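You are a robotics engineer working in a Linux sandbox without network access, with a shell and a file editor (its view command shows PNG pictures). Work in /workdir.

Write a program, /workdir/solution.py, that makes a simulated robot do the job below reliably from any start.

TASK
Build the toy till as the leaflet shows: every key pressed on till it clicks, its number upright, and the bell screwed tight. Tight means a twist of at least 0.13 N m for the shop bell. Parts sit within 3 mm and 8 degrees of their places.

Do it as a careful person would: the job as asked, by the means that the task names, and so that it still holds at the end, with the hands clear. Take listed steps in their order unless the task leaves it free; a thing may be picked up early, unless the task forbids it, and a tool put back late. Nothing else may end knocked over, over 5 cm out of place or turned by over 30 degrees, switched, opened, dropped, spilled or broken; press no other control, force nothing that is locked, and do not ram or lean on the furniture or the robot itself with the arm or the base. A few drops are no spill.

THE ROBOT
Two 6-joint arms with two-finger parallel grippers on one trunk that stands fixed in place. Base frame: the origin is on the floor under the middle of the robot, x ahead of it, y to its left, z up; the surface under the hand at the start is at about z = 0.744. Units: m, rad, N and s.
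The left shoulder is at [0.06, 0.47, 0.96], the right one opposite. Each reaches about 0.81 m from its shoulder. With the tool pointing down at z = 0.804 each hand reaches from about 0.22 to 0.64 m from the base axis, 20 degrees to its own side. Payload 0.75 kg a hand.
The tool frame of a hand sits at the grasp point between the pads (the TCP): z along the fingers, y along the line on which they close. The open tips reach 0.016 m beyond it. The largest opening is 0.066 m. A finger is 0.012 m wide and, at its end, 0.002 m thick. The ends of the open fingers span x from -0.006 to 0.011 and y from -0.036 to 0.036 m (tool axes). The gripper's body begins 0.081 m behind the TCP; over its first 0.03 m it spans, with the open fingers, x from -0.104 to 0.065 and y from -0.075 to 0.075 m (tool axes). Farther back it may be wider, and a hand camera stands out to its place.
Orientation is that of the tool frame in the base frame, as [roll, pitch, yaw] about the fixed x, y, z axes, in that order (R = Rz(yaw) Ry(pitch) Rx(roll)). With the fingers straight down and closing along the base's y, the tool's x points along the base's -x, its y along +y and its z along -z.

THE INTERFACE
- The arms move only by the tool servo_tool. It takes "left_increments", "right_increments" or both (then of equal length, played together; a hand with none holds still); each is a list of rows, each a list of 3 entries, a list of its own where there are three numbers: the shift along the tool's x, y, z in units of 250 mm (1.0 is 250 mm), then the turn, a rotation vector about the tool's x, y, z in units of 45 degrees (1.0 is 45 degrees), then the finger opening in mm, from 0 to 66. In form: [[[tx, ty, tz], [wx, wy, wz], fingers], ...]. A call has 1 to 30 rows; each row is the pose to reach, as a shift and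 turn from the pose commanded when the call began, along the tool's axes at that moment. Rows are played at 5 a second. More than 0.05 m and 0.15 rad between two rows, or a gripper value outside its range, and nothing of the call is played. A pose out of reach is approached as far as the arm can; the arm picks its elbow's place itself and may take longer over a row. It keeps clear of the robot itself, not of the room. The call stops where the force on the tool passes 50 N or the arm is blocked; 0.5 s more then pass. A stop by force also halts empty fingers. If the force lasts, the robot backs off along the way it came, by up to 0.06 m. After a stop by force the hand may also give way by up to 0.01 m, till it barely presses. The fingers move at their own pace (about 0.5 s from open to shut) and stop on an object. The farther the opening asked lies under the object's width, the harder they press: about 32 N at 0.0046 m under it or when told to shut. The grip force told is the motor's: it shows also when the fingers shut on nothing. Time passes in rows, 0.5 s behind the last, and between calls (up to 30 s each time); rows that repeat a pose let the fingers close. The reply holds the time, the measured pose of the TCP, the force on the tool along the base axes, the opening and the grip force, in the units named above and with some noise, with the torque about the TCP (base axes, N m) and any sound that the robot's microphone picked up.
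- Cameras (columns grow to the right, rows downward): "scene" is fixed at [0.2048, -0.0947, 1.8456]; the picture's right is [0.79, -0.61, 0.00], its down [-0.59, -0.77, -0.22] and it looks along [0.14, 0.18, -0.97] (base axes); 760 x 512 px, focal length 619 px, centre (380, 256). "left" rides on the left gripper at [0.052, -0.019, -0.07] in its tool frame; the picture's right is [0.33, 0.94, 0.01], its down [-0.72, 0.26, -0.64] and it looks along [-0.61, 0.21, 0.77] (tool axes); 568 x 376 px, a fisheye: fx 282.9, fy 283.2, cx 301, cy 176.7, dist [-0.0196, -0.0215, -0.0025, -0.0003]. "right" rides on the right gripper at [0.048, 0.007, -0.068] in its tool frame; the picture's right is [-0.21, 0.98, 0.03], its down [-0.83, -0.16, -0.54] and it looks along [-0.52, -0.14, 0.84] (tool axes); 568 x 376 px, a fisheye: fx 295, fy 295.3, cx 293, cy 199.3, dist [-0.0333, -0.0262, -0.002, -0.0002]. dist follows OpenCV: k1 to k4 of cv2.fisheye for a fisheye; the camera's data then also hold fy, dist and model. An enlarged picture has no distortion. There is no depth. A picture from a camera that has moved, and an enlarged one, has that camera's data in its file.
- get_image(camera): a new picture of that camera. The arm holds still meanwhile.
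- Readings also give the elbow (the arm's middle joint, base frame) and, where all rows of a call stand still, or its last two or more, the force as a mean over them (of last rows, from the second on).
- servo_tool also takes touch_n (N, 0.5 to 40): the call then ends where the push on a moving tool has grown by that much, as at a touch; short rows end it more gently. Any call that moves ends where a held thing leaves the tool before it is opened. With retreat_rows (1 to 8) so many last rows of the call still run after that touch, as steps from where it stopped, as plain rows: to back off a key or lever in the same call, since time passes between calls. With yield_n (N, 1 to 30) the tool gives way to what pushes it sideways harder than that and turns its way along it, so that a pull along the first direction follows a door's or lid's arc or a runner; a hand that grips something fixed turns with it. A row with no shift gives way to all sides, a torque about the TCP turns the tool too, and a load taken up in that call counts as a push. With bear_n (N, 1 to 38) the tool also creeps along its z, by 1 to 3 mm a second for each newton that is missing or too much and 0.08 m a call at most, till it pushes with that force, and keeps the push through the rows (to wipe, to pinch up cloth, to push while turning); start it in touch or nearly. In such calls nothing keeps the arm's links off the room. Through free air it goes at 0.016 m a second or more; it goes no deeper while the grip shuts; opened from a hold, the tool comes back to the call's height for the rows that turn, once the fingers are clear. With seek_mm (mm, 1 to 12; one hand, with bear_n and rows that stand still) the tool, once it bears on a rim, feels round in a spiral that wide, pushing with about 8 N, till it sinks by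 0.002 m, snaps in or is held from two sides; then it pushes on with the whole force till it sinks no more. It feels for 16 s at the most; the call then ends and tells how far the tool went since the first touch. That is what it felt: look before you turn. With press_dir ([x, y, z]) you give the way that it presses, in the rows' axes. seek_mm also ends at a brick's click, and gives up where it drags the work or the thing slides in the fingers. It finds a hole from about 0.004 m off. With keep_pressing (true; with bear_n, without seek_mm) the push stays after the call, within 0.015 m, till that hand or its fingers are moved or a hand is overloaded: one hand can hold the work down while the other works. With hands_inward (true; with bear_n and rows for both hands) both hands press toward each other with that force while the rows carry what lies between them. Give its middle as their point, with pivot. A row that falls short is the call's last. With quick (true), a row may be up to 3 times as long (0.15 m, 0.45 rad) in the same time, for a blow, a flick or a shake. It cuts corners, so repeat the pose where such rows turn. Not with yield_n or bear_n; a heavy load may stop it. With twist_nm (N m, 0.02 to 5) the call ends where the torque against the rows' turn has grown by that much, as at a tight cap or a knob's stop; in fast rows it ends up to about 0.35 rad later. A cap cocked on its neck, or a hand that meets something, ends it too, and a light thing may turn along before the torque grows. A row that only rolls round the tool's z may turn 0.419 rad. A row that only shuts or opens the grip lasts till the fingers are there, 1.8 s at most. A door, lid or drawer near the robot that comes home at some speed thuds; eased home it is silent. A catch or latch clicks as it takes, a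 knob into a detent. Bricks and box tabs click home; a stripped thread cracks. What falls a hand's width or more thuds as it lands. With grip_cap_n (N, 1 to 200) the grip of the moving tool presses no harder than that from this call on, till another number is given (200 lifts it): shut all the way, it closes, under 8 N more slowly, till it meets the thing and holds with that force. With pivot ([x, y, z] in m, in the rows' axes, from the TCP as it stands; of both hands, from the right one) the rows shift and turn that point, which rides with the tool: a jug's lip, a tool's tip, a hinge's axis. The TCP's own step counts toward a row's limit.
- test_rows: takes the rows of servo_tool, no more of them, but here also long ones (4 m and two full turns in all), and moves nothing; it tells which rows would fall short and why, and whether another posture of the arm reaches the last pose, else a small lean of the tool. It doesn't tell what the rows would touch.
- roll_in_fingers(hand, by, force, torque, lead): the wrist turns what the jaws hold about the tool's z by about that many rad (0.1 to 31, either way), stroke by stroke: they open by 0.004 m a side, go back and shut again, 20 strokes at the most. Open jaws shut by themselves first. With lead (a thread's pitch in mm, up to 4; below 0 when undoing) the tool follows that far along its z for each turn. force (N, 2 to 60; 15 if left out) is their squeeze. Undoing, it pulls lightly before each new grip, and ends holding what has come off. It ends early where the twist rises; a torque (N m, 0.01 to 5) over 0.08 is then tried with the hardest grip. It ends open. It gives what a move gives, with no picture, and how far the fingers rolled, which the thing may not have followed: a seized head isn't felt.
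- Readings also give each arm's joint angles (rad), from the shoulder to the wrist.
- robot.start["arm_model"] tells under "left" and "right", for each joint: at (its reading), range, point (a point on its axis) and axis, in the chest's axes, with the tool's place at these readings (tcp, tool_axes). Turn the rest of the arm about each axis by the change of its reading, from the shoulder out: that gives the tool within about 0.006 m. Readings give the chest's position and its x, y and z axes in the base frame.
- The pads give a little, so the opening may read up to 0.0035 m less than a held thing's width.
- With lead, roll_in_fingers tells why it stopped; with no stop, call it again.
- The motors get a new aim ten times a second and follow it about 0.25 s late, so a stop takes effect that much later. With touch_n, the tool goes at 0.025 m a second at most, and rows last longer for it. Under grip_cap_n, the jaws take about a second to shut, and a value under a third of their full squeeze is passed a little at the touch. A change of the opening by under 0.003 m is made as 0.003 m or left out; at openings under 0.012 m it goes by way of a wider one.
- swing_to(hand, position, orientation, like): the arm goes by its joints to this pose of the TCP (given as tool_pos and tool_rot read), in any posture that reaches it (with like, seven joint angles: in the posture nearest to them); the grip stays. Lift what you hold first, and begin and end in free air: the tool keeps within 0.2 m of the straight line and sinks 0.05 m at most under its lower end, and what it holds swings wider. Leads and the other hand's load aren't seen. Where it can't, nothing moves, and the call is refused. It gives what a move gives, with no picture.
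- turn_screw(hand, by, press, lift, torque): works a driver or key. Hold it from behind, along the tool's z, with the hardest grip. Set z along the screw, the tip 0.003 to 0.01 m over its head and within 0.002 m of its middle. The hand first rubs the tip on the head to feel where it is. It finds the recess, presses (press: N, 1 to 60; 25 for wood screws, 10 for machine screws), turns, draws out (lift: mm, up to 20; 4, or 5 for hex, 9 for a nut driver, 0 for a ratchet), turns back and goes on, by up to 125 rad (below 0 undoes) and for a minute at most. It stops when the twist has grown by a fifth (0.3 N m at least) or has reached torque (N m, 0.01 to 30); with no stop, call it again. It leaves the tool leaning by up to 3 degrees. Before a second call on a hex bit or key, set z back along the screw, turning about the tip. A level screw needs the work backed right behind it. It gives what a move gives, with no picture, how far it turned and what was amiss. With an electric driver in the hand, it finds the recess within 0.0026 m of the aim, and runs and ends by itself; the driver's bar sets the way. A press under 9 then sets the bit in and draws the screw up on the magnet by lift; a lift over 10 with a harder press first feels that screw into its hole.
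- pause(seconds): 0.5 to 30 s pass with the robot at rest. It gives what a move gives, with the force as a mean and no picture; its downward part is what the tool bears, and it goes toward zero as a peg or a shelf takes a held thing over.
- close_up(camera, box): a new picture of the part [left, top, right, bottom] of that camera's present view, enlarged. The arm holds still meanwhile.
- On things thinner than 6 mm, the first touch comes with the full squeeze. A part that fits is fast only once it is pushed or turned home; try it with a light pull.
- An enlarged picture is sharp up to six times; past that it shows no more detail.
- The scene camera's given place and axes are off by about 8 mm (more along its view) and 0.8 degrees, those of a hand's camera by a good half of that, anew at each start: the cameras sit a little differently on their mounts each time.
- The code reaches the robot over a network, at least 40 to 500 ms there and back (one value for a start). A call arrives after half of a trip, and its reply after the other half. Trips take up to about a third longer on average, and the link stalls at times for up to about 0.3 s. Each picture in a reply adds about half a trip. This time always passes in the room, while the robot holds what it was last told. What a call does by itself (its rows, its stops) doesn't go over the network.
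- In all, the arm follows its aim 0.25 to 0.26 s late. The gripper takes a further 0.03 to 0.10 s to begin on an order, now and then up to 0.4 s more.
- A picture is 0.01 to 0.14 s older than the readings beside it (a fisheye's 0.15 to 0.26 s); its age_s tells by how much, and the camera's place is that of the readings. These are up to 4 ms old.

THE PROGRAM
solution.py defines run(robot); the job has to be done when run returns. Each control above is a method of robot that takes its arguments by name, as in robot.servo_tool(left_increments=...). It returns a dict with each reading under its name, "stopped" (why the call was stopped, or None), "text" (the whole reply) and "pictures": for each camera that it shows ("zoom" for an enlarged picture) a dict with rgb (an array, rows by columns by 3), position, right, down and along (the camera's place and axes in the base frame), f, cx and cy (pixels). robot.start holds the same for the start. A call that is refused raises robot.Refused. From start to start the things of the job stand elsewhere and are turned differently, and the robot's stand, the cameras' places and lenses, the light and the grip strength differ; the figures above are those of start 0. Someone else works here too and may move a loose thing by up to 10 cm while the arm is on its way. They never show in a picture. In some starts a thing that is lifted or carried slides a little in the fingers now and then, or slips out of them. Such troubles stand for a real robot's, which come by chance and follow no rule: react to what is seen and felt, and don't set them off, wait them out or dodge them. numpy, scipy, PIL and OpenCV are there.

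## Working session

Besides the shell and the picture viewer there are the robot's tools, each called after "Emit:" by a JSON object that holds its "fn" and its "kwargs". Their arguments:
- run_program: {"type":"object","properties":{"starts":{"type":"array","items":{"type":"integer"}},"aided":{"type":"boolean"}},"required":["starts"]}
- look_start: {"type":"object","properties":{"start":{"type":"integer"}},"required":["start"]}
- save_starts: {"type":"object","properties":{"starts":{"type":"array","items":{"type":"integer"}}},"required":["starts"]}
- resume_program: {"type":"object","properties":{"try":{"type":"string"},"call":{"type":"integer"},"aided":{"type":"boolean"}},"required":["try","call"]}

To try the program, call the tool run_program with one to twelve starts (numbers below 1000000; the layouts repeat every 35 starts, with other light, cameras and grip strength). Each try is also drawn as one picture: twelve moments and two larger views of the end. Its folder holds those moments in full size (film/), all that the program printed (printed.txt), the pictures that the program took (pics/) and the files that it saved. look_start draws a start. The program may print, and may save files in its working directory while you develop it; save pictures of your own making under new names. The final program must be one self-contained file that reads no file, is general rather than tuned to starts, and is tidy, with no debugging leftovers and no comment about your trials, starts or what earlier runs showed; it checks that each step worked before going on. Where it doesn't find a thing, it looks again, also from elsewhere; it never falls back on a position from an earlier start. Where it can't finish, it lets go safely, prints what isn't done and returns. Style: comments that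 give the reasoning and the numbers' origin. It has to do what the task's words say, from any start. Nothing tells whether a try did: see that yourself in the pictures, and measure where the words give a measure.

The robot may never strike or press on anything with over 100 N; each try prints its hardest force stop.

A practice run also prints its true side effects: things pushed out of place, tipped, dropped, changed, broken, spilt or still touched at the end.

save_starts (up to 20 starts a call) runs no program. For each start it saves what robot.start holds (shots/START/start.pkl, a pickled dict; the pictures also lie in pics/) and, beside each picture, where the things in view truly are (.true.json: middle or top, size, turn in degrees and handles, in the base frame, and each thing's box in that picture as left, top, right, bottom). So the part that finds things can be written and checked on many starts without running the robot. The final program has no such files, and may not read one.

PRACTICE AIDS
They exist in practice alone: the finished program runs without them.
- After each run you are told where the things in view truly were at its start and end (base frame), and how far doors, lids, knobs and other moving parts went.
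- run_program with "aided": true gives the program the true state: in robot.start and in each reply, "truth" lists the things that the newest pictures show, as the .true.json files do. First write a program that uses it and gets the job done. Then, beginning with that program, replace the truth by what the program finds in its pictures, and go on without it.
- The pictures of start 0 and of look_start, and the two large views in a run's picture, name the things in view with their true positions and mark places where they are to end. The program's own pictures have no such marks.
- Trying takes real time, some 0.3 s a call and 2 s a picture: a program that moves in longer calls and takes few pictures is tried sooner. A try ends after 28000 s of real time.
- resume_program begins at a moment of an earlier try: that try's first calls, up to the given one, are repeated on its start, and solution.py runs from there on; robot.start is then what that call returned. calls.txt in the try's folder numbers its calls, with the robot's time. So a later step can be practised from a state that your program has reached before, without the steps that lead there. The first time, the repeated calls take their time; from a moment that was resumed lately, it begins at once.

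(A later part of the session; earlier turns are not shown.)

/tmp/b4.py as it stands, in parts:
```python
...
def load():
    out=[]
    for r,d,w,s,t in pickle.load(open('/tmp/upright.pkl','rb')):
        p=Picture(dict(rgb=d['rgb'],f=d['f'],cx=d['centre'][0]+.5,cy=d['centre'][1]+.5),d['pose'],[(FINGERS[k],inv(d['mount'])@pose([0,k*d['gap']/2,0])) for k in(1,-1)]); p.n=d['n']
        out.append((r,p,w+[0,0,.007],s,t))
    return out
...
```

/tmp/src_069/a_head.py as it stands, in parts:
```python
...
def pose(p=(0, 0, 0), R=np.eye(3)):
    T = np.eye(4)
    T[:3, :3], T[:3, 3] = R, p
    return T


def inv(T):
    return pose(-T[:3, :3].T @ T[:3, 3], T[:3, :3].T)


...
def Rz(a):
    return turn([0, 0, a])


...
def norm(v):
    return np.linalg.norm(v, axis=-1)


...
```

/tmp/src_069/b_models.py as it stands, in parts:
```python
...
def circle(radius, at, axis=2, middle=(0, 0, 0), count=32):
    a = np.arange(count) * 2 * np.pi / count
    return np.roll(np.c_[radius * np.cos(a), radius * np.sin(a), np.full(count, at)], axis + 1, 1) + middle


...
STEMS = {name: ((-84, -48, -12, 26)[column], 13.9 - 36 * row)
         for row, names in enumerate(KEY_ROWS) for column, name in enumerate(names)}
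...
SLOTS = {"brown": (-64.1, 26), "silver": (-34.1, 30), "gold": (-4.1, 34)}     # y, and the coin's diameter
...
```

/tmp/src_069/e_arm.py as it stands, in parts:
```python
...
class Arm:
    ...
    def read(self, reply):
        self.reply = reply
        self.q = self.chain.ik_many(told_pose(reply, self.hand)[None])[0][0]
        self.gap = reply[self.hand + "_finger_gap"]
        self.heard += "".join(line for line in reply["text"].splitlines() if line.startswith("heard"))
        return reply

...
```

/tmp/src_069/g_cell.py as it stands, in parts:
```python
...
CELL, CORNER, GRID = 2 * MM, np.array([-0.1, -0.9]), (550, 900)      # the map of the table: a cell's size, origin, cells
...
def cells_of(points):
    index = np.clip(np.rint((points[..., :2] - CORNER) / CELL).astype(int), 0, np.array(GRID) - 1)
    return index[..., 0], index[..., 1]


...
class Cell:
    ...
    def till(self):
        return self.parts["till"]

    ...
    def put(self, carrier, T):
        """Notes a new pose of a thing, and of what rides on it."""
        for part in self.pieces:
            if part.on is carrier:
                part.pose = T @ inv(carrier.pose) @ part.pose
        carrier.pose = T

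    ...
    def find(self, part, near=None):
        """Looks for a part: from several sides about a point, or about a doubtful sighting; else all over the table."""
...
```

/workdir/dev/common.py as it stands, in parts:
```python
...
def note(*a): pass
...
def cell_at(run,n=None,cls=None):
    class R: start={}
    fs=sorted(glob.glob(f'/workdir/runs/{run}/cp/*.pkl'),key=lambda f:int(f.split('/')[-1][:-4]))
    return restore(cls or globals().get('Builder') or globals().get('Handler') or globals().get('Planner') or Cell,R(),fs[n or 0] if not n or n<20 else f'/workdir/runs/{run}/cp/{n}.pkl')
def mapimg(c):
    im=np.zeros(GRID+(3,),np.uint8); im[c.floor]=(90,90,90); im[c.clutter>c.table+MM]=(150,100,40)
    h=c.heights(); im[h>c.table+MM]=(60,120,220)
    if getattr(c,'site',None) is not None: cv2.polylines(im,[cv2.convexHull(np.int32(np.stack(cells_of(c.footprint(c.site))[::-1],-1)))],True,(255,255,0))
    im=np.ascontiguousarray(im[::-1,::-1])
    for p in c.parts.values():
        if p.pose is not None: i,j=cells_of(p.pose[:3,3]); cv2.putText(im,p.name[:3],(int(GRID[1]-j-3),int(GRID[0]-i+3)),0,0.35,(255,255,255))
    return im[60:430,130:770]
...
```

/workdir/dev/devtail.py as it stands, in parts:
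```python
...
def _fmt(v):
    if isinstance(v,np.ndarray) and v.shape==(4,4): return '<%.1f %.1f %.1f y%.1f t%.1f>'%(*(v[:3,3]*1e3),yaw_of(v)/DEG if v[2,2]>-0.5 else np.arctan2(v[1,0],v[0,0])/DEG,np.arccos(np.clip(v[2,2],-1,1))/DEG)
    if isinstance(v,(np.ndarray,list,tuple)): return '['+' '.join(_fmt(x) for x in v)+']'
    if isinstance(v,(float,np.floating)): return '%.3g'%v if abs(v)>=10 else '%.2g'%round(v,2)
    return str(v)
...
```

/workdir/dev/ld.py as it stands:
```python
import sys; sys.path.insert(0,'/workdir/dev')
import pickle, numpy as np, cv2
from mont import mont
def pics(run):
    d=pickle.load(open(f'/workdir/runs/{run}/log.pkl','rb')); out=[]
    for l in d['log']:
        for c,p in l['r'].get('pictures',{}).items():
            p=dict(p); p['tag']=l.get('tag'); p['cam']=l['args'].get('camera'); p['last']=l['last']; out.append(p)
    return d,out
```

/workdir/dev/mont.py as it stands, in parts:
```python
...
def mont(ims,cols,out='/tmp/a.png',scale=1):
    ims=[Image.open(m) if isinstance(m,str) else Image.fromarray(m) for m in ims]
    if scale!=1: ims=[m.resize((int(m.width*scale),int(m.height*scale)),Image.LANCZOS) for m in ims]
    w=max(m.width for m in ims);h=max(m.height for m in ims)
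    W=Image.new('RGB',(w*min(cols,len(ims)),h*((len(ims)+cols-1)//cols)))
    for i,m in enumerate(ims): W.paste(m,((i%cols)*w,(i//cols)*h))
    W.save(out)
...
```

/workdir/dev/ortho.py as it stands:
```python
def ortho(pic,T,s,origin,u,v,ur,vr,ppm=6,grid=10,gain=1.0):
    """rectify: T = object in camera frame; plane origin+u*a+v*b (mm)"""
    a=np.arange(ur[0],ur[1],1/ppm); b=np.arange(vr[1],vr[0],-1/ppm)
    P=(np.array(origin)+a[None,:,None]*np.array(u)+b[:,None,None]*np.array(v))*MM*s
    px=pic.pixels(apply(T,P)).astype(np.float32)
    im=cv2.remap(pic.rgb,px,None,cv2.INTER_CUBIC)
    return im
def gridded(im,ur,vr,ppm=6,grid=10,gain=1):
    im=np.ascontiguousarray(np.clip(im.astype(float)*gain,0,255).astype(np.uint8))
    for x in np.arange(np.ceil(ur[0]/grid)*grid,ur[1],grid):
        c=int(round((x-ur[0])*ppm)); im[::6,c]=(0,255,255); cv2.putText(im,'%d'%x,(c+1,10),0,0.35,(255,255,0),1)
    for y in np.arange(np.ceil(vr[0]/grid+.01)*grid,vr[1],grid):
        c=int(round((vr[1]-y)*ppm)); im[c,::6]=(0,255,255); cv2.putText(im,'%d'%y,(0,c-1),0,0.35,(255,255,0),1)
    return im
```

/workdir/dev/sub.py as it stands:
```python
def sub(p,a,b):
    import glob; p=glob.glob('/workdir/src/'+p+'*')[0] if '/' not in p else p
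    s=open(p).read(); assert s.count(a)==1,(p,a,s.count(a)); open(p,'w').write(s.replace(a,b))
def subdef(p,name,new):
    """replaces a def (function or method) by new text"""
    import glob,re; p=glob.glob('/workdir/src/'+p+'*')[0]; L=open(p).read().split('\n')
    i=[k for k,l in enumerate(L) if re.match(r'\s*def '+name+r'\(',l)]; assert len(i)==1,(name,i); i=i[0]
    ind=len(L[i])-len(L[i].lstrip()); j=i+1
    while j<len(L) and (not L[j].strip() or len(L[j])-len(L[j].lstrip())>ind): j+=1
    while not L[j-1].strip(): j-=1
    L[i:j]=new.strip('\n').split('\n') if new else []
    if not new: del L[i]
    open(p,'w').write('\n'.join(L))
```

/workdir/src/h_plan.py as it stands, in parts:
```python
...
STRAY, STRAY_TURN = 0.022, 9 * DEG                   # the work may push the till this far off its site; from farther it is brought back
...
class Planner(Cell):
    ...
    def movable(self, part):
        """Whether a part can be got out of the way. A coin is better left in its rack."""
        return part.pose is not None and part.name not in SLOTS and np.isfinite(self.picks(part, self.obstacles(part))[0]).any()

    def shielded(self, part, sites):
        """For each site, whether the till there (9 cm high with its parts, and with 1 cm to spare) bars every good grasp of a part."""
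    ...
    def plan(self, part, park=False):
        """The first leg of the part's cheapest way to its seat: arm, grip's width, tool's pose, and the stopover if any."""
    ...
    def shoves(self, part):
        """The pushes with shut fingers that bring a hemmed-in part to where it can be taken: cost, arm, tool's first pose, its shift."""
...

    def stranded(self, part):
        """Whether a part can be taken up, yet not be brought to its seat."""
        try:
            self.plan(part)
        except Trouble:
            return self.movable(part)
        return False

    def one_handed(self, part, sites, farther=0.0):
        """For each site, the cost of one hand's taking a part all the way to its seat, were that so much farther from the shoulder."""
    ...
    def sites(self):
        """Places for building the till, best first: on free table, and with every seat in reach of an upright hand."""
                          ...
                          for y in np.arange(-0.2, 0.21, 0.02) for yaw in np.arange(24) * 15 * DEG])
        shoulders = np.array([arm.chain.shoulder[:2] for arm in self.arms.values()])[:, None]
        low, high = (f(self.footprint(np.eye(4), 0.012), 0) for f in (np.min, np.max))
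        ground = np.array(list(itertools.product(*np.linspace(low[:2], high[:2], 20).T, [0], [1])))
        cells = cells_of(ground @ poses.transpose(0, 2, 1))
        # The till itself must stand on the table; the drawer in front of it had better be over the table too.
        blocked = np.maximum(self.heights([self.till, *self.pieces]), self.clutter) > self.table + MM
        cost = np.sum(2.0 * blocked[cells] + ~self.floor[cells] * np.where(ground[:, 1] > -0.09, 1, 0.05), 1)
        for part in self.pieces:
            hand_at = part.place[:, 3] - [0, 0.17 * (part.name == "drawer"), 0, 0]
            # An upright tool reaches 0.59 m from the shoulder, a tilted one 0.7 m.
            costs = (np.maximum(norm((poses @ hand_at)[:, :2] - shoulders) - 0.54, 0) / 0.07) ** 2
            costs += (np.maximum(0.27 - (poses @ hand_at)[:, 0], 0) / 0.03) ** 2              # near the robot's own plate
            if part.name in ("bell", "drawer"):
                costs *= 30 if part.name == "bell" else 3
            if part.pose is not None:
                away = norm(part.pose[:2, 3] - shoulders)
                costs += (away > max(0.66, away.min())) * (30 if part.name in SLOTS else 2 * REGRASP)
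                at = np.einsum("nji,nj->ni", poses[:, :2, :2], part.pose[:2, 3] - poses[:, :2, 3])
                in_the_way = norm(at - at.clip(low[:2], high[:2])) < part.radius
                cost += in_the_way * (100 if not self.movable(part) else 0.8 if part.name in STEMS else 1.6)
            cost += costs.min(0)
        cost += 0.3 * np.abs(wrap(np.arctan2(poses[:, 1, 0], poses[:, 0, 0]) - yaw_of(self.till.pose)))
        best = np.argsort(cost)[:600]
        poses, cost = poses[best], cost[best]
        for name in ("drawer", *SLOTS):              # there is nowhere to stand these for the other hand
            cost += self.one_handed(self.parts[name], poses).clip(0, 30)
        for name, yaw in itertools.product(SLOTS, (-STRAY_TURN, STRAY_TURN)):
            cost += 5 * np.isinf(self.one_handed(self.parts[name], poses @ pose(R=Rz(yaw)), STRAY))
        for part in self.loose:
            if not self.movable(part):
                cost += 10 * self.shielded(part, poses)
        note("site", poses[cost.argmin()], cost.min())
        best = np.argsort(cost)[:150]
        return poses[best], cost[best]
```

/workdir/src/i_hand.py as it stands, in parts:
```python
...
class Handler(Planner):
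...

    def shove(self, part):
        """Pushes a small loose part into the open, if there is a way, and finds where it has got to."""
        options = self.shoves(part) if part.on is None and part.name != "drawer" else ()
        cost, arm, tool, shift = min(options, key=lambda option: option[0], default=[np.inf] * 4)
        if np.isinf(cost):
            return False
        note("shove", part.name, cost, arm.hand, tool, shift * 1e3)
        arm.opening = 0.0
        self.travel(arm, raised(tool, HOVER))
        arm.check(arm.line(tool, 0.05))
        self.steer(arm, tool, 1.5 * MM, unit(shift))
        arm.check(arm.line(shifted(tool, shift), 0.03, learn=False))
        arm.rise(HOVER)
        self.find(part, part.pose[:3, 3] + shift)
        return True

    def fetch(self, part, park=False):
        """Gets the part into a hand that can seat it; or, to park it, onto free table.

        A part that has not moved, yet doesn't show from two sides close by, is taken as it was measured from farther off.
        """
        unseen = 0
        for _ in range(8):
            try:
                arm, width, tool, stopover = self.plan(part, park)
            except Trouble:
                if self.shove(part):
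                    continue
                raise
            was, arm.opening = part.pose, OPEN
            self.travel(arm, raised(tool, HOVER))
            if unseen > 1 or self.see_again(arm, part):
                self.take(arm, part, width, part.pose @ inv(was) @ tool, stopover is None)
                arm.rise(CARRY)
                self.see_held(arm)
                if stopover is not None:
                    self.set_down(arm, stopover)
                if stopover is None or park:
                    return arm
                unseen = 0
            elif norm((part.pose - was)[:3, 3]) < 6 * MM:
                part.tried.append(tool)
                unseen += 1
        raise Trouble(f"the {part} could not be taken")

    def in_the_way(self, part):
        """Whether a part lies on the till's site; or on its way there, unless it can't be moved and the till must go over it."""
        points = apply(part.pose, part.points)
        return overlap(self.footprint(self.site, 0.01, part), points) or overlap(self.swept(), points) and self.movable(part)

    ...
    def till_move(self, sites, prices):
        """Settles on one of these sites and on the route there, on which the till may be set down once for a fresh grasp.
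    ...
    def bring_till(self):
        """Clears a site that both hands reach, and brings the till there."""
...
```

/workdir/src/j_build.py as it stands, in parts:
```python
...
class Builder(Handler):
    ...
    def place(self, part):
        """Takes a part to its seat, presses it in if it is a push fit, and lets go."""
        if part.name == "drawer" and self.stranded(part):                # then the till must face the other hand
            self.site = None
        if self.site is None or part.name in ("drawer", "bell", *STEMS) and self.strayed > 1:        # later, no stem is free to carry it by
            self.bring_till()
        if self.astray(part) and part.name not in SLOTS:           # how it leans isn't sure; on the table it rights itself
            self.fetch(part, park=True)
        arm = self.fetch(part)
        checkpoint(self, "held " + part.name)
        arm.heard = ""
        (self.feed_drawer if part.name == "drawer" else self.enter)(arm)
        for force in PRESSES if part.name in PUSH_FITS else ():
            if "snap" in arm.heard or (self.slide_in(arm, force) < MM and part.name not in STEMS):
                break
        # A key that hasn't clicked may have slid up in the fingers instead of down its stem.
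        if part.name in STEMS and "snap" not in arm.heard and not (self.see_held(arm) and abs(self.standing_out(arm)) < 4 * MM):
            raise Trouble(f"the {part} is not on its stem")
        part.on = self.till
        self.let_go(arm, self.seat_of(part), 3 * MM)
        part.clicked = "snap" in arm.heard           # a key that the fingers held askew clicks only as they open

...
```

```bash
cd /workdir && cat > /tmp/k4.py <<'E'
exec(open('/workdir/dev/common.py').read())
out=[]
for r,site,name,st in pickle.load(open(f'/tmp/cases0.pkl','rb'))+pickle.load(open(f'/tmp/cases1.pkl','rb')):
    c=cell_at(r); c.site,c.route=site,[site]
    for n,(T,on) in st.items(): c.parts[n].pose,c.parts[n].on=T,c.parts.get(on)
    p=c.parts[name]; O=list(c.shoves(p))
    if np.isfinite([o[0] for o in O]).any() or p.pose[0,3]>0.7: continue
    print(r,name,_fmt(p.pose),_fmt((inv(site)@p.pose)[:2,3]*1e3),len(O),[ (o[1].hand[0],_fmt(o[3][:2]*1e3)) for o in sorted(O,key=lambda o:-norm(o[3]))[:3]])
    im=mapimg(c); i,j=cells_of(p.pose[:3,3]); u,v=int(GRID[1]-j-130),int(GRID[0]-i-60); im=cv2.copyMakeBorder(im,100,100,100,100,0); cv2.circle(im,(u+100,v+100),3,(255,0,0),-1); out.append(im[v+10:v+190,u+10:u+190])
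mont(out,6,scale=1.4)
E
OMP_NUM_THREADS=1 python3 /tmp/k4.py
```

```text
048_start2067 total <519.3 20.2 750.5 y-133.0 t90.0> [-140 16.6] 13 [('l', '[-0 -40]'), ('l', '[10.4 -38.6]'), ('l', '[15 -26]')]
048_start3084 7 <518.0 48.1 748.1 y-8.0 t90.0> [-126 -15.9] 4 [('l', '[10.4 -38.6]'), ('l', '[7.8 -29]'), ('l', '[5.2 -19.3]')]
046_start117 7 <578.0 -9.3 754.6 y108.9 t90.0> [-142 69.7] 0 []
046_start123 1 <506.3 -20.1 746.7 y-43.2 t180.0> [-127 13.5] 1 [('l', '[5.2 -19.3]')]
048_start6151 brown <395.0 -231.2 744.3 y-147.3 t0.0> [64.7 222] 10 [('r', '[-34.6 -20]'), ('r', '[-28.3 -28.3]'), ('r', '[-26 -15]')]
047_start168 post <672.1 34.6 762.5 y43.6 t0.0> [-267 56.3] 0 []
047_start168 post <686.5 55.0 762.5 y43.6 t0.0> [-286 40.4] 0 []
048_start7170 silver <236.9 65.6 762.7 y120.0 t0.0> [123 -65.6] 5 [('l', '[-0 -20]'), ('l', '[5.2 -19.3]'), ('l', '[10 -17.3]')]
040_start102 roll <656.6 -112.8 749.2 y117.2 t0.0> [-297 173] 56 [('r', '[77.9 -45]'), ('r', '[0 90]'), ('r', '[0 80]')]
047_start139 brown <259.2 -43.5 749.9 y87.9 t0.0> [114 35.2] 0 []
047_start139 gold <253.5 -37.8 753.6 y91.6 t0.0> [118 28.3] 2 [('r', '[10 17.3]'), ('r', '[5.2 19.3]')]
047_start147 8 <326.6 100.3 746.8 y-1.5 t90.0> [25.6 -111] 2 [('l', '[-14.1 -14.1]'), ('l', '[-10 -17.3]')]
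047_start147 5 <504.6 70.7 746.8 y7.5 t90.0> [-139 -36] 14 [('l', '[18.1 -67.6]'), ('l', '[15.5 -58]'), ('l', '[30 -52]')]
045_start120 2 <481.8 92.8 744.2 y-21.8 t90.0> [-117 -39.5] 25 [('l', '[65 -113]'), ('l', '[60 -104]'), ('l', '[84.9 -84.9]')]
045_start122 silver <268.8 -99.4 756.1 y-120.1 t0.0> [128 47.9] 0 []
047_start167 bell <229.9 -87.5 736.3 y131.7 t0.0> [130 47.5] 0 []
040_start134 1 <400.1 49.3 744.7 y-2.0 t90.0> [-28.4 -106] 0 []
048_start8186 2 <398.3 109.4 749.3 y-21.5 t90.0> [-26.6 -106] 1 [('l', '[19.3 -5.2]')]
```

View /tmp/a.png

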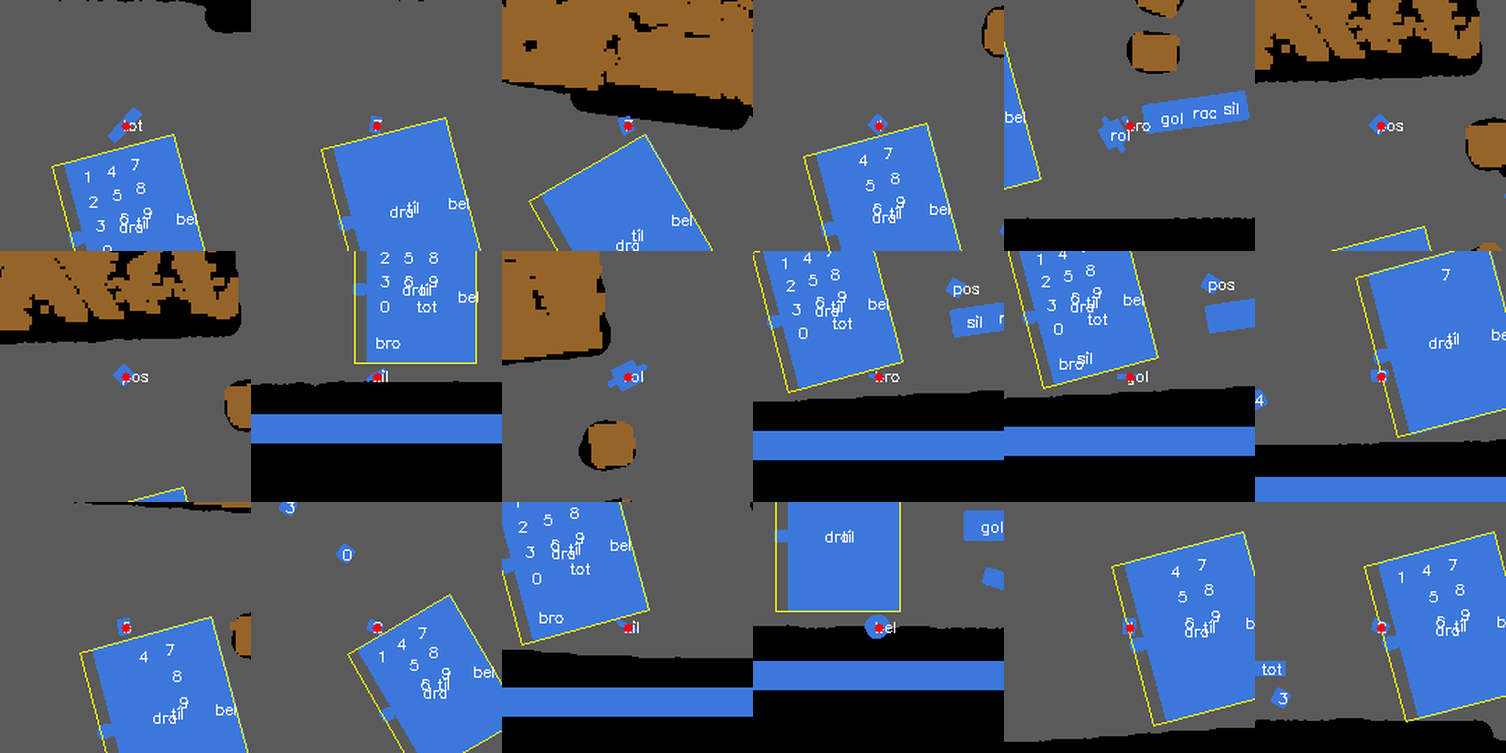

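```bash
cd /workdir && cat > /tmp/e.py <<'E'
exec(open('/workdir/dev/sub.py').read())
subdef('h_plan','stranded','''    def stranded(self, part):
        """Whether the till has to stand elsewhere for a part's sake: it hems the part in, or no hand can bring it to its seat."""
        try:
            self.plan(part)
        except Trouble:
            return self.movable(part) or self.shielded(part, self.till.pose[None])[0] and self.best_shove(part) is None
        return False
''')
sub('h_plan','''    def stranded(self, part):''','''    def best_shove(self, part):
        options = self.shoves(part) if part.on is None and part.name != "drawer" else ()
        cost, *shove = min(options, key=lambda option: option[0], default=[np.inf])
        return shove if np.isfinite(cost) else None

    def stranded(self, part):''')
sub('i_hand','''    def shove(self, part):
        """Pushes a small loose part into the open, if there is a way, and finds where it has got to."""
        options = self.shoves(part) if part.on is None and part.name != "drawer" else ()
        cost, arm, tool, shift = min(options, key=lambda option: option[0], default=[np.inf] * 4)
        if np.isinf(cost):
            return False
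        note("shove", part.name, cost, arm.hand, tool, shift * 1e3)
''','''    def shove(self, part, arm, tool, shift):
        """Pushes a part into the open, and finds where it has got to."""
        note("shove", part.name, arm.hand, tool, shift * 1e3)
''')
sub('i_hand','''        self.find(part, part.pose[:3, 3] + shift)
        return True
''','''        self.find(part, part.pose[:3, 3] + shift)
''')
sub('i_hand','''                if self.shove(part):
                    continue
                raise
''','''                shove = self.best_shove(part)
                if shove is None:
                    raise
                self.shove(part, *shove)
                continue
''')
sub('j_build','''        if part.name == "drawer" and self.stranded(part):                # then the till must face the other hand
            self.site = None
        if self.site is None or part.name in ("drawer", "bell", *STEMS) and self.strayed > 1:        # later, no stem is free to carry it by
            self.bring_till()
''','''        if part.name in ("drawer", "bell", *STEMS):  # later, no stem is free to carry the till by
            self.site = None if self.stranded(part) else self.site
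            if self.site is None or self.strayed > 1:
                self.bring_till()
''')
sub('h_plan','''        for part in self.pieces:
            hand_at = part.place''','''        for part in (part for part in self.pieces if part.on is not self.till):
            hand_at = part.place''')
sub('h_plan','''        for name in ("drawer", *SLOTS):              # there is nowhere to stand these for the other hand
            cost += self.one_handed(self.parts[name], poses).clip(0, 30)
        for name, yaw in itertools.product(SLOTS, (-STRAY_TURN, STRAY_TURN)):
            cost += 5 * np.isinf(self.one_handed(self.parts[name], poses @ pose(R=Rz(yaw)), STRAY))
        for part in self.loose:
            if not self.movable(part):
                cost += 10 * self.shielded(part, poses)
''','''        for part in self.loose:
            if part.name in ("drawer", *SLOTS):      # there is nowhere to stand these for the other hand
                cost += self.one_handed(part, poses).clip(0, 30)
            for yaw in (-STRAY_TURN, STRAY_TURN) if part.name in SLOTS else ():
                cost += 5 * np.isinf(self.one_handed(part, poses @ pose(R=Rz(yaw)), STRAY))
            if not self.movable(part):
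                cost += 20 * self.shielded(part, poses)
''')
E
python3 /tmp/e.py; cat > /tmp/k5.py <<'E'
exec(open('/workdir/dev/common.py').read())
for r,site,name,st in pickle.load(open(f'/tmp/cases{sys.argv[1]}.pkl','rb')):
    c=cell_at(r); c.site,c.route=site,[site]
    for n,(T,on) in st.items(): c.parts[n].pose,c.parts[n].on=T,c.parts.get(on)
    p=c.parts[name]; t=time.time()
    if name not in ('bell',*STEMS): continue
    msg=[r,name,_fmt(p.pose),_fmt((inv(site)@p.pose)[:2,3]*1e3)]
    if c.stranded(p):
        try:
            arm,k,leg=c.till_move(*c.sites()); msg+=[_fmt(site),'->',_fmt(c.site),len(leg),[q.name for q in c.loose if c.in_the_way(q)]]
            c.put(c.till,c.site); c.route=[c.site]; c.plan(p); msg.append('OK')
        except Trouble as e: msg+=[e,'shove' if c.best_shove(p) else '']
    else: msg.append('shove' if c.best_shove(p) else 'none')
    print(*msg,'%.0fs'%(time.time()-t),flush=True)
E
export OMP_NUM_THREADS=1; (timeout 560 python3 /tmp/k5.py 0 > /tmp/u.txt 2>&1 & timeout 560 python3 /tmp/k5.py 1 2>&1; wait); cat /tmp/u.txt
```

```text
047_start147 8 <326.6 100.3 746.8 y-1.5 t90.0> [25.6 -111] <380.0 -0.0 735.5 y-165.0 t0.0> -> <420.0 -0.0 735.5 y-135.0 t0.0> 13 [] OK 4s
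047_start147 5 <504.6 70.7 746.8 y7.5 t90.0> [-139 -36] <380.0 -0.0 735.5 y-165.0 t0.0> -> <340.0 20.0 735.5 y-90.0 t0.0> 13 [] OK 5s
045_start120 2 <481.8 92.8 744.2 y-21.8 t90.0> [-117 -39.5] <400.0 -0.0 734.5 y-150.0 t0.0> -> <400.0 -40.0 734.5 y180.0 t0.0> 13 [] OK 4s
046_start128 9 <303.8 92.0 752.6 y-99.7 t180.0> [30.5 -103] shove 0s
047_start167 bell <229.9 -87.5 736.3 y131.7 t0.0> [130 47.5] <360.0 -40.0 729.5 y180.0 t0.0> -> <380.0 -0.0 729.5 y-150.0 t0.0> 13 [] OK 5s
040_start134 bell <867.3 -445.2 741.1 y3.6 t0.0> [-352 493] <400.0 -60.0 733.6 y-165.0 t0.0> -> <360.0 -60.0 733.6 y-90.0 t0.0> 13 [] no hand can take the bell from where it lies  4s
040_start134 bell <811.1 -521.8 741.1 y3.6 t0.0> [-278 552] <400.0 -60.0 733.6 y-165.0 t0.0> -> <360.0 -60.0 733.6 y-90.0 t0.0> 13 [] no hand can take the bell from where it lies  4s
040_start134 6 <396.1 59.4 744.7 y-149.4 t90.0> [-27.2 -116] shove 0s
040_start134 1 <400.1 49.3 744.7 y-2.0 t90.0> [-28.4 -106] <400.0 -60.0 733.6 y-165.0 t0.0> -> <400.0 -100.0 733.6 y180.0 t0.0> 13 [] OK 4s
048_start8186 2 <398.3 109.4 749.3 y-21.5 t90.0> [-26.6 -106] <400.0 -0.0 738.3 y-165.0 t0.0> -> <400.0 -40.0 738.3 y180.0 t0.0> 13 [] OK 4s
048_start2067 total <519.3 20.2 750.5 y-133.0 t90.0> [-140 16.6] <380.0 -0.0 740.2 y-165.0 t0.0> -> <380.0 -160.0 740.2 y180.0 t0.0> 13 ['post'] OK 6s
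048_start3084 7 <719.0 83.1 745.2 y8.1 t0.0> [-330 2.3] <400.0 -0.0 737.6 y-165.0 t0.0> -> <380.0 -20.0 737.6 y-105.0 t0.0> 13 [] no hand can take the key 7 from where it lies  5s
048_start3084 7 <518.0 48.1 748.1 y-8.0 t90.0> [-126 -15.9] <400.0 -0.0 737.6 y-165.0 t0.0> -> <380.0 -20.0 737.6 y-90.0 t0.0> 13 ['9'] OK 5s
040_start111 total <427.0 119.1 772.1 y68.9 t90.0> [-76.2 -103] shove 0s
046_start117 7 <578.0 -9.3 754.6 y108.9 t90.0> [-142 69.7] <420.0 -20.0 743.6 y-150.0 t0.0> -> <400.0 -40.0 743.6 y-75.0 t0.0> 13 ['total'] OK 4s
046_start123 1 <506.3 -20.1 746.7 y-43.2 t180.0> [-127 13.5] <380.0 -40.0 739.1 y-165.0 t0.0> -> <320.0 -60.0 739.1 y-90.0 t0.0> 13 ['0'] no hand can take the key 1 from where it lies shove 11s
046_start129 bell <401.3 -103.1 750.7 y105.3 t90.0> [25.4 99.9] shove 1s
048_start7170 8 <766.3 209.5 755.6 y142.0 t0.0> [-406 -209] <360.0 -0.0 748.4 y180.0 t0.0> -> <360.0 -0.0 748.4 y180.0 t0.0> 13 [] no hand can take the key 8 from where it lies  4s
```

```bash
cd /workdir && wc -l src/*.py && cat src/h_plan.py
```

```text
   109 src/a_head.py
    99 src/b_models.py
   136 src/b_parts.py
   195 src/c_vision.py
   106 src/d_kin.py
   214 src/e_arm.py
   326 src/f_find.py
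   356 src/g_cell.py
   267 src/h_plan.py
   388 src/i_hand.py
   366 src/j_build.py
  2562 total


# ---------------------------------------------------------------- planning grasps and places

LEEWAY = 5 * MM                                      # between each open finger and the part
REGRASP = 2.5                                        # the cost of setting a part down and taking it anew
DRAWN = 64 * MM                                      # the drawer stands out this far when the hand lets go of it
RUN_UP = 78 * MM                                     # and so much farther, a little askew, when the hand begins to feed it in
THREAD = 5 * MM                                      # the bell stands this high before it is screwed
STRAY, STRAY_TURN = 0.022, 9 * DEG                   # the work may push the till this far off its site; from farther it is brought back
STOPOVERS = [(0.27, 0)] + [(x, side * y) for side in (1, -1) for x, y in ((0.27, 0.13), (0.38, 0.16), (0.36, 0.32), (0.42, 0.5))]


def askew(tools):
    """Each tool pose turned and leant about its fingertips; the closing fingers then bring the part into line."""
    tips = tools[:, :3, 3] + tools[:, :3, :3] @ FINGERTIP
    for yaw, lean in itertools.product((0, -20 * DEG, 20 * DEG), np.array([0, -3, 3, -12, 12, -22, 22]) * DEG):
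        leant = tools.copy()
        leant[:, :3, :3] = Rz(yaw) @ Rotation.from_rotvec(np.cross(Z, tools[:, :3, 1]) * lean).as_matrix() @ tools[:, :3, :3]
        leant[:, :3, 3] = tips - leant[:, :3, :3] @ FINGERTIP + Z * abs(lean) * 0.015
        yield leant, 15 * yaw ** 2 + 25 * lean ** 2


class Planner(Cell):
    """Chooses hands, grasps and places by their costs. Hands always come and go straight up and down."""

    def __init__(self, robot):
        super().__init__(robot)
        self.site, self.route = None, []             # where the till is built, and its poses on the way there

    def obstacles(self, part, price=np.inf):
        """Maps of heights, each with what it costs to dip into it: known things, the clutter, the towers, and their nearness."""
        known = self.heights([part] + self.pieces * (part is self.till))         # no piece is left in the till's way
        clutter = self.clutter.copy()
        if part.pose is not None:                    # right beside a part, the views can't tell how high things are
            stamp(clutter, part.pose[:3, 3] + circle(part.radius + 0.02, 0), self.table)
        return [(cv2.dilate(known, disc(2 * MM)), price), (cv2.dilate(known, disc(6 * MM)), 0.4), (clutter, 4.0),
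                (self.towers, 4.0), (cv2.dilate(self.towers, disc(0.016)), 1.0)]

    @staticmethod
    def crowding(arm, tools, openings, obstacles):
        """The cost of what the hand would touch, or nearly, at each of these poses."""
        cost = np.zeros(len(tools))
        for opening in np.unique(openings):
            some, hull = openings == opening, arm.hull(min(opening, OPEN))
            clouds = np.float32(hull @ tools[some, :3, :3].transpose(0, 2, 1) + tools[some, None, :3, 3])
            low, cells = clouds[..., 2] - np.interp(hull[:, 2], [-0.03, 0.01], [4 * MM, -MM]), cells_of(clouds)
            cost[some] = sum(np.where(np.any(low < heights[cells], 1), price, 0) for heights, price in obstacles)
        return cost

    def holds(self, arm, part, poses, obstacles, seating=False, grasps=None, loosely=False):
        """The cost of each grasp, and the tool's pose for it, with the part at each of these poses (all the same way up)."""
        spare = -MM if grasps else MM if loosely else 6 * MM            # a plan leaves room for the part to sit a little otherwise
        grasps, widths = grasps or (part.grasps, part.widths)
        local = (part.twins[:, None] @ grasps).reshape(-1, 4, 4)
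        up = poses[0, 2, :3] @ local[:, :3, :3]
        tilt = np.arccos(np.clip(-up[:, 2], -1, 1))
        # The bell is turned by the wrist, so there the tool must be upright. Elsewhere a tilt only makes aiming harder.
        usable = np.flatnonzero((tilt < (3 if seating and part.name == "bell" else 55) * DEG) & (np.abs(up[:, 1]) < 0.3))
        if seating and part.name == "drawer":        # the camera must face the till without leaning on it, and see it between wide fingers
            usable = usable[(local[usable, 1, 0] < -0.5) & (local[usable, 1, 2] > -0.3) & (widths[usable % len(grasps)] == widths.max())]
        if part.name in SLOTS and (seating or part.pose is None or abs(part.pose[2, 1]) < 0.5):      # only a flat coin goes by its rim
            usable = usable[widths[usable % len(grasps)] == widths.min()]
        which = usable % len(grasps)
        bias = (tilt[usable] / ((24 if seating else 45) * DEG)) ** 2 + 20 * up[usable, 1] ** 2
        bias += 0.5 * (part.name == "total") * (widths[which] > 0.04)    # lengthwise, it leaves the open fingers only 2 to 6 mm a side
        if seating:                                  # the camera sees more of the till when it looks inward
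            on_till = part.place @ local[usable]
            bias += 0.4 + 3 * np.sum(on_till[:, :2, 0] * on_till[:, :2, 3], 1)
        plain = (poses[:, None] @ local[usable]).reshape(-1, 4, 4)
        slot = (np.arange(len(poses))[:, None] * len(grasps) + which).ravel()
        openings = np.tile(widths[which], len(poses)) + LEEWAY * (1 if seating else 4 if loosely else 2)
        best, best_tools = np.full(len(poses) * len(grasps), np.inf), np.zeros((len(poses) * len(grasps), 4, 4))
        for tools, extra in askew(plain) if loosely and len(plain) else [(plain, 0)]:
            cost = arm.strain(tools, spare) * (1 + seating) + np.tile(bias, len(poses)) + extra
            ok = np.flatnonzero(np.isfinite(cost))
            cost[ok] += self.crowding(arm, tools[ok], openings[ok], obstacles)
            cost += sum(2.0 * (tools[:, :3, 0] @ T[:3, 0] > 0.85) * (norm((tools - T)[:, :2, 3]) < 0.05) for T in part.tried)
            if arm.part is part:                     # a hand that is nearly there had better not turn to a twin pose
                cost += (norm((tools - arm.tool)[:, :3, 3]) < 0.06) * (1 - tools[:, :3, 0] @ arm.tool[:3, 0])
            better = np.flatnonzero(cost < best[slot])
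            better = better[np.argsort(-cost[better])]
            best[slot[better]], best_tools[slot[better]] = cost[better], tools[better]
        return best.reshape(len(poses), -1), best_tools.reshape(len(poses), -1, 4, 4)

    def stations(self, part):
        """A part's first and last pose, in the till's frame, as the hand seats it. The drawer and the bell have a way to go from there."""
        ways = {"drawer": [-Y * (DRAWN + RUN_UP), -Y * DRAWN], "bell": [Z * THREAD]}.get(part.name, [0])
        return np.array([shifted(part.place, way * self.scale) for way in ways])

    def seat_of(self, part):
        return self.till.pose @ self.stations(part)[-1]

    def footprint(self, site, margin=0.0, part=None):
        """The corners of the table that a part must leave to the till; till the drawer is in, with room for that and a finger in front."""
        drawer = self.parts["drawer"]
        front = -100 if drawer.on or part is drawer else -225
        return apply(site, ring(220 * self.scale + 2 * margin / MM, (82 - front) * self.scale + 2 * margin / MM, 0, 0,
                                0, (82 + front) / 2 * self.scale) * MM)

    def swept(self):
        """Points round the ground that the till passes over on the way to its site, with 1 cm to spare."""
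        return np.vstack([apply(T, self.till.points * 1.1) for T in self.route])

    def room_for(self, part):
        """The map of how far it is to the nearest thing, to the table's edge, and to the ground that the till needs."""
        free = stamp(np.uint8(self.floor & (self.heights([part]) < self.table + MM)), self.swept(), 0)
        return cv2.distanceTransform(stamp(free, self.footprint(self.route[-1], 0, part), 0), cv2.DIST_L2, 5) * CELL

    def lying(self, part, R, anywhere=False):
        """Poses on free table, in many yaws, of the part turned by R: where it is, and on the roomiest spot near each handy point.

        These leave 14 mm for a finger all round. With anywhere, spots all over the table are added, and the arm's own 4 mm of error will do.
        """
        room, edges, poses = self.room_for(part), edge_points(part.solids[:4]), []
        places = CORNER + np.argwhere(room[::3, ::3] > 0.55 * part.radius) * 3 * CELL
        places = places if part.pose is None else np.vstack([part.pose[:2, 3], places])
        remoteness = [0.3 * norm(places - near) for near in STOPOVERS]
        remoteness += [norm(places - near) for near in np.mgrid[0.26:0.7:0.08, -0.56:0.6:0.08].reshape(2, -1).T if anywhere]
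        for turned in (Rz(yaw * DEG) @ R for yaw in range(0, 360, 15 if anywhere else 30)):
            spare = room[cells_of(places[:, None] + edges @ turned[:2].T)].min(1)
            merit = np.where(spare > (4 if anywhere else 14) * MM, np.minimum(spare, 0.045), -1)
            best = np.unique([*np.argmax(merit - remoteness, 1)] + [0] * (part.pose is not None))
            poses += [pose([*places[k], self.table - (part.points @ R[2]).min()], turned) for k in best if merit[k] > 0]
        return np.array(poses)

    def stopovers(self, part, obstacles, anywhere):
        """Poses on free table, upright and, for a part that isn't, on its sides too; and each arm's holds on them."""
        ways = [] if part.name in SLOTS else [np.eye(3)]
        if abs(part.pose[2, 1]) > 0.5 if part.name in SLOTS else part.pose[2, 2] < 0.9:
            ways += [(rest @ S)[:3, :3] for rest, _ in part.rests[1:] for S in part.lookalikes]
        ways = [ways[k] for k in np.unique(np.round([R[2] for R in ways], 3) + 0.0, axis=0, return_index=True)[1]]
        groups = [poses[k:k + 120] for poses in (self.lying(part, R, anywhere) for R in ways) for k in range(0, len(poses), 120)]
        costs = [np.vstack([np.zeros((0, len(part.grasps)))] + [self.holds(arm, part, poses, obstacles)[0] for poses in groups])
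                 for arm in self.arms.values()]
        return [T for poses in groups for T in poses], np.array(costs)

    def picks(self, part, obstacles):
        """For each arm and grasp, the cost of taking the part from where it lies and the tool's pose; and whether these are askew."""
        for loosely in (False, True):
            costs, tools = zip(*[self.holds(arm, part, part.pose[None], obstacles, loosely=loosely) for arm in self.arms.values()])
            if np.isfinite(costs).any():
                break
        return np.vstack(costs), np.vstack(tools), loosely

    def movable(self, part):
        """Whether a part can be got out of the way. A coin is better left in its rack."""
        return part.pose is not None and part.name not in SLOTS and np.isfinite(self.picks(part, self.obstacles(part))[0]).any()

    def shielded(self, part, sites):
        """For each site, whether the till there (9 cm high with its parts, and with 1 cm to spare) bars every good grasp of a part."""
        costs, tools, _ = self.picks(part, [(self.towers, 4.0), (cv2.dilate(self.heights(self.parts.values()), disc(4 * MM)), 4.0)])
        barred, half = np.ones(len(sites), bool), self.till.points[:, :2].max(0) + 0.01
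        for k, grasp in np.argwhere(costs < costs.min() + 2):
            hull = apply(tools[k, grasp], self.arms[HANDS[k]].hull(part.widths[grasp] + 2 * LEEWAY))
            low = (hull[hull[:, 2] < self.table + 0.09, :2] - sites[barred, None, :2, 3]) @ sites[barred, :2, :2]
            barred[barred] = np.all(np.abs(low) < half, 2).any(1)
        return barred

    def plan(self, part, park=False):
        """The first leg of the part's cheapest way to its seat: arm, grip's width, tool's pose, and the stopover if any."""
        arms, obstacles = list(self.arms.values()), self.obstacles(part)
        seats = (self.site if park else self.till.pose) @ self.stations(part)
        onward = np.array([self.holds(arm, part, seats, [] if park else obstacles, True)[0].max(0) for arm in arms])
        (pick, tools, loosely), stopover = self.picks(part, obstacles), None
        rest = direct = onward + 4 * REGRASP * loosely               # taken askew, it may stay so; on a stopover it rights itself
        if park:
            rest = direct = np.full_like(onward, np.inf)
            onward = onward.clip(0, 20)
        for anywhere, gain in ((False, REGRASP), (True, 6 * REGRASP)):           # the long search only where much is to be gained
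            if np.min(pick + rest) > pick.min() + onward.min() + gain:
                poses, costs = self.stopovers(part, obstacles, anywhere)
                ahead = onward
                for _ in range((1 if park else 4) * bool(poses)):    # each round allows one more stopover on the way
                    via = costs + np.min(costs + ahead[:, None], (0, 2))[:, None] + REGRASP
                    ahead, rest = np.minimum(ahead, via.min(1)), np.minimum(direct, via.min(1))
                    k, grasp = np.unravel_index(np.argmin(pick + rest), pick.shape)
                    stopover = poses[via[k, :, grasp].argmin()] if rest[k, grasp] < direct[k, grasp] else None
        total = pick + rest
        k, grasp = np.unravel_index(total.argmin(), pick.shape)
        note("plan", part.name, arms[k].hand, pick[k, grasp], total.min(), tools[k, grasp], stopover)
        if np.isinf(total.min()):
            raise Trouble(f"no hand can take the {part} from where it lies")
        return arms[k], part.widths[grasp], tools[k, grasp], stopover

    def shoves(self, part):
        """The pushes with shut fingers that bring a hemmed-in part to where it can be taken: cost, arm, tool's first pose, its shift."""
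        obstacles, edges = self.obstacles(part), apply(part.pose, edge_points(part.solids, 4 * MM))
        level, middle = edges[:, 2].min(), apply(part.pose, part.middle)
        barred = (np.abs(np.maximum(self.heights([part]), self.clutter) - level) > 4 * MM) | ~self.floor
        itself = [(stamp(np.zeros(GRID, np.float32), edges, edges[:, 2].max()), np.inf)]
        leans = np.array(list(itertools.product((0, -15, 15, -30, 30), repeat=2))) * DEG
        for way, arm in itertools.product(circle(1, 0, count=24), self.arms.values()):
            tip = np.r_[(middle - way * (np.max((middle - edges) @ way) + 2 * LEEWAY))[:2], level + 3 * MM]
            turned = [Rz(np.arctan2(way[1], way[0]) + side * 90 * DEG) @ Rx(a) @ Ry(b) @ DOWN for side in (1, -1) for a, b in leans]
            tools, shut = np.array([pose(tip - R @ FINGERTIP, R) for R in turned]), np.zeros(len(turned))
            cost = arm.strain(tools, MM) + self.crowding(arm, tools, shut, obstacles + itself)
            for shift in np.arange(0.01, 0.125, 0.01)[:, None] * way:
                moved = pose(shift + 2 * LEEWAY * way) @ tools
                if np.isinf(cost.min()) or barred[cells_of(edges + shift)].any():
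                    break
                cost = np.maximum(cost, arm.strain(moved, MM) + self.crowding(arm, moved, shut, obstacles))
                pick = min(self.holds(a, part, shifted(part.pose, shift)[None], obstacles)[0].min() for a in self.arms.values())
                # A part slips off the fingertips in a long push, and is hardly freed by a very short one: 4 cm is best.
                total = cost + np.tile(norm(leans), 2) + pick + 20 * abs(norm(shift) - 0.04)
                yield total.min(), arm, tools[total.argmin()], shift + 2 * LEEWAY * way

    def best_shove(self, part):
        options = self.shoves(part) if part.on is None and part.name != "drawer" else ()
        cost, *shove = min(options, key=lambda option: option[0], default=[np.inf])
        return shove if np.isfinite(cost) else None

    def stranded(self, part):
        """Whether the till has to stand elsewhere for a part's sake: it hems the part in, or no hand can bring it to its seat."""
        try:
            self.plan(part)
        except Trouble:
            return self.movable(part) or self.shielded(part, self.till.pose[None])[0] and self.best_shove(part) is None
        return False

    def one_handed(self, part, sites, farther=0.0):
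        """For each site, the cost of one hand's taking a part all the way to its seat, were that so much farther from the shoulder."""
        costs = []
        for arm, pick in zip(self.arms.values(), self.picks(part, [])[0].min(1)):
            seats = sites @ self.stations(part)[0]
            seats[:, :2, 3] += farther * unit(seats[:, :2, 3] - arm.chain.shoulder[:2])
            costs.append(pick + self.holds(arm, part, seats, [], part.name == "drawer")[0].min(1))
        return np.min(costs, 0)

    def sites(self):
        """Places for building the till, best first: on free table, and with every seat in reach of an upright hand."""
        poses = np.array([pose([x, y, self.table], Rz(yaw)) for x in np.arange(0.30, 0.53, 0.02)
                          for y in np.arange(-0.2, 0.21, 0.02) for yaw in np.arange(24) * 15 * DEG])
        shoulders = np.array([arm.chain.shoulder[:2] for arm in self.arms.values()])[:, None]
        low, high = (f(self.footprint(np.eye(4), 0.012), 0) for f in (np.min, np.max))
        ground = np.array(list(itertools.product(*np.linspace(low[:2], high[:2], 20).T, [0], [1])))
        cells = cells_of(ground @ poses.transpose(0, 2, 1))
        # The till itself must stand on the table; the drawer in front of it had better be over the table too.
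        blocked = np.maximum(self.heights([self.till, *self.pieces]), self.clutter) > self.table + MM
        cost = np.sum(2.0 * blocked[cells] + ~self.floor[cells] * np.where(ground[:, 1] > -0.09, 1, 0.05), 1)
        for part in (part for part in self.pieces if part.on is not self.till):
            hand_at = part.place[:, 3] - [0, 0.17 * (part.name == "drawer"), 0, 0]
            # An upright tool reaches 0.59 m from the shoulder, a tilted one 0.7 m.
            costs = (np.maximum(norm((poses @ hand_at)[:, :2] - shoulders) - 0.54, 0) / 0.07) ** 2
            costs += (np.maximum(0.27 - (poses @ hand_at)[:, 0], 0) / 0.03) ** 2              # near the robot's own plate
            if part.name in ("bell", "drawer"):
                costs *= 30 if part.name == "bell" else 3
            if part.pose is not None:
                away = norm(part.pose[:2, 3] - shoulders)
                costs += (away > max(0.66, away.min())) * (30 if part.name in SLOTS else 2 * REGRASP)
                at = np.einsum("nji,nj->ni", poses[:, :2, :2], part.pose[:2, 3] - poses[:, :2, 3])
                in_the_way = norm(at - at.clip(low[:2], high[:2])) < part.radius
                cost += in_the_way * (100 if not self.movable(part) else 0.8 if part.name in STEMS else 1.6)
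            cost += costs.min(0)
        cost += 0.3 * np.abs(wrap(np.arctan2(poses[:, 1, 0], poses[:, 0, 0]) - yaw_of(self.till.pose)))
        best = np.argsort(cost)[:600]
        poses, cost = poses[best], cost[best]
        for part in self.loose:
            if part.name in ("drawer", *SLOTS):      # there is nowhere to stand these for the other hand
                cost += self.one_handed(part, poses).clip(0, 30)
            for yaw in (-STRAY_TURN, STRAY_TURN) if part.name in SLOTS else ():
                cost += 5 * np.isinf(self.one_handed(part, poses @ pose(R=Rz(yaw)), STRAY))
            if not self.movable(part):
                cost += 20 * self.shielded(part, poses)
        note("site", poses[cost.argmin()], cost.min())
        best = np.argsort(cost)[:150]
        return poses[best], cost[best]
```

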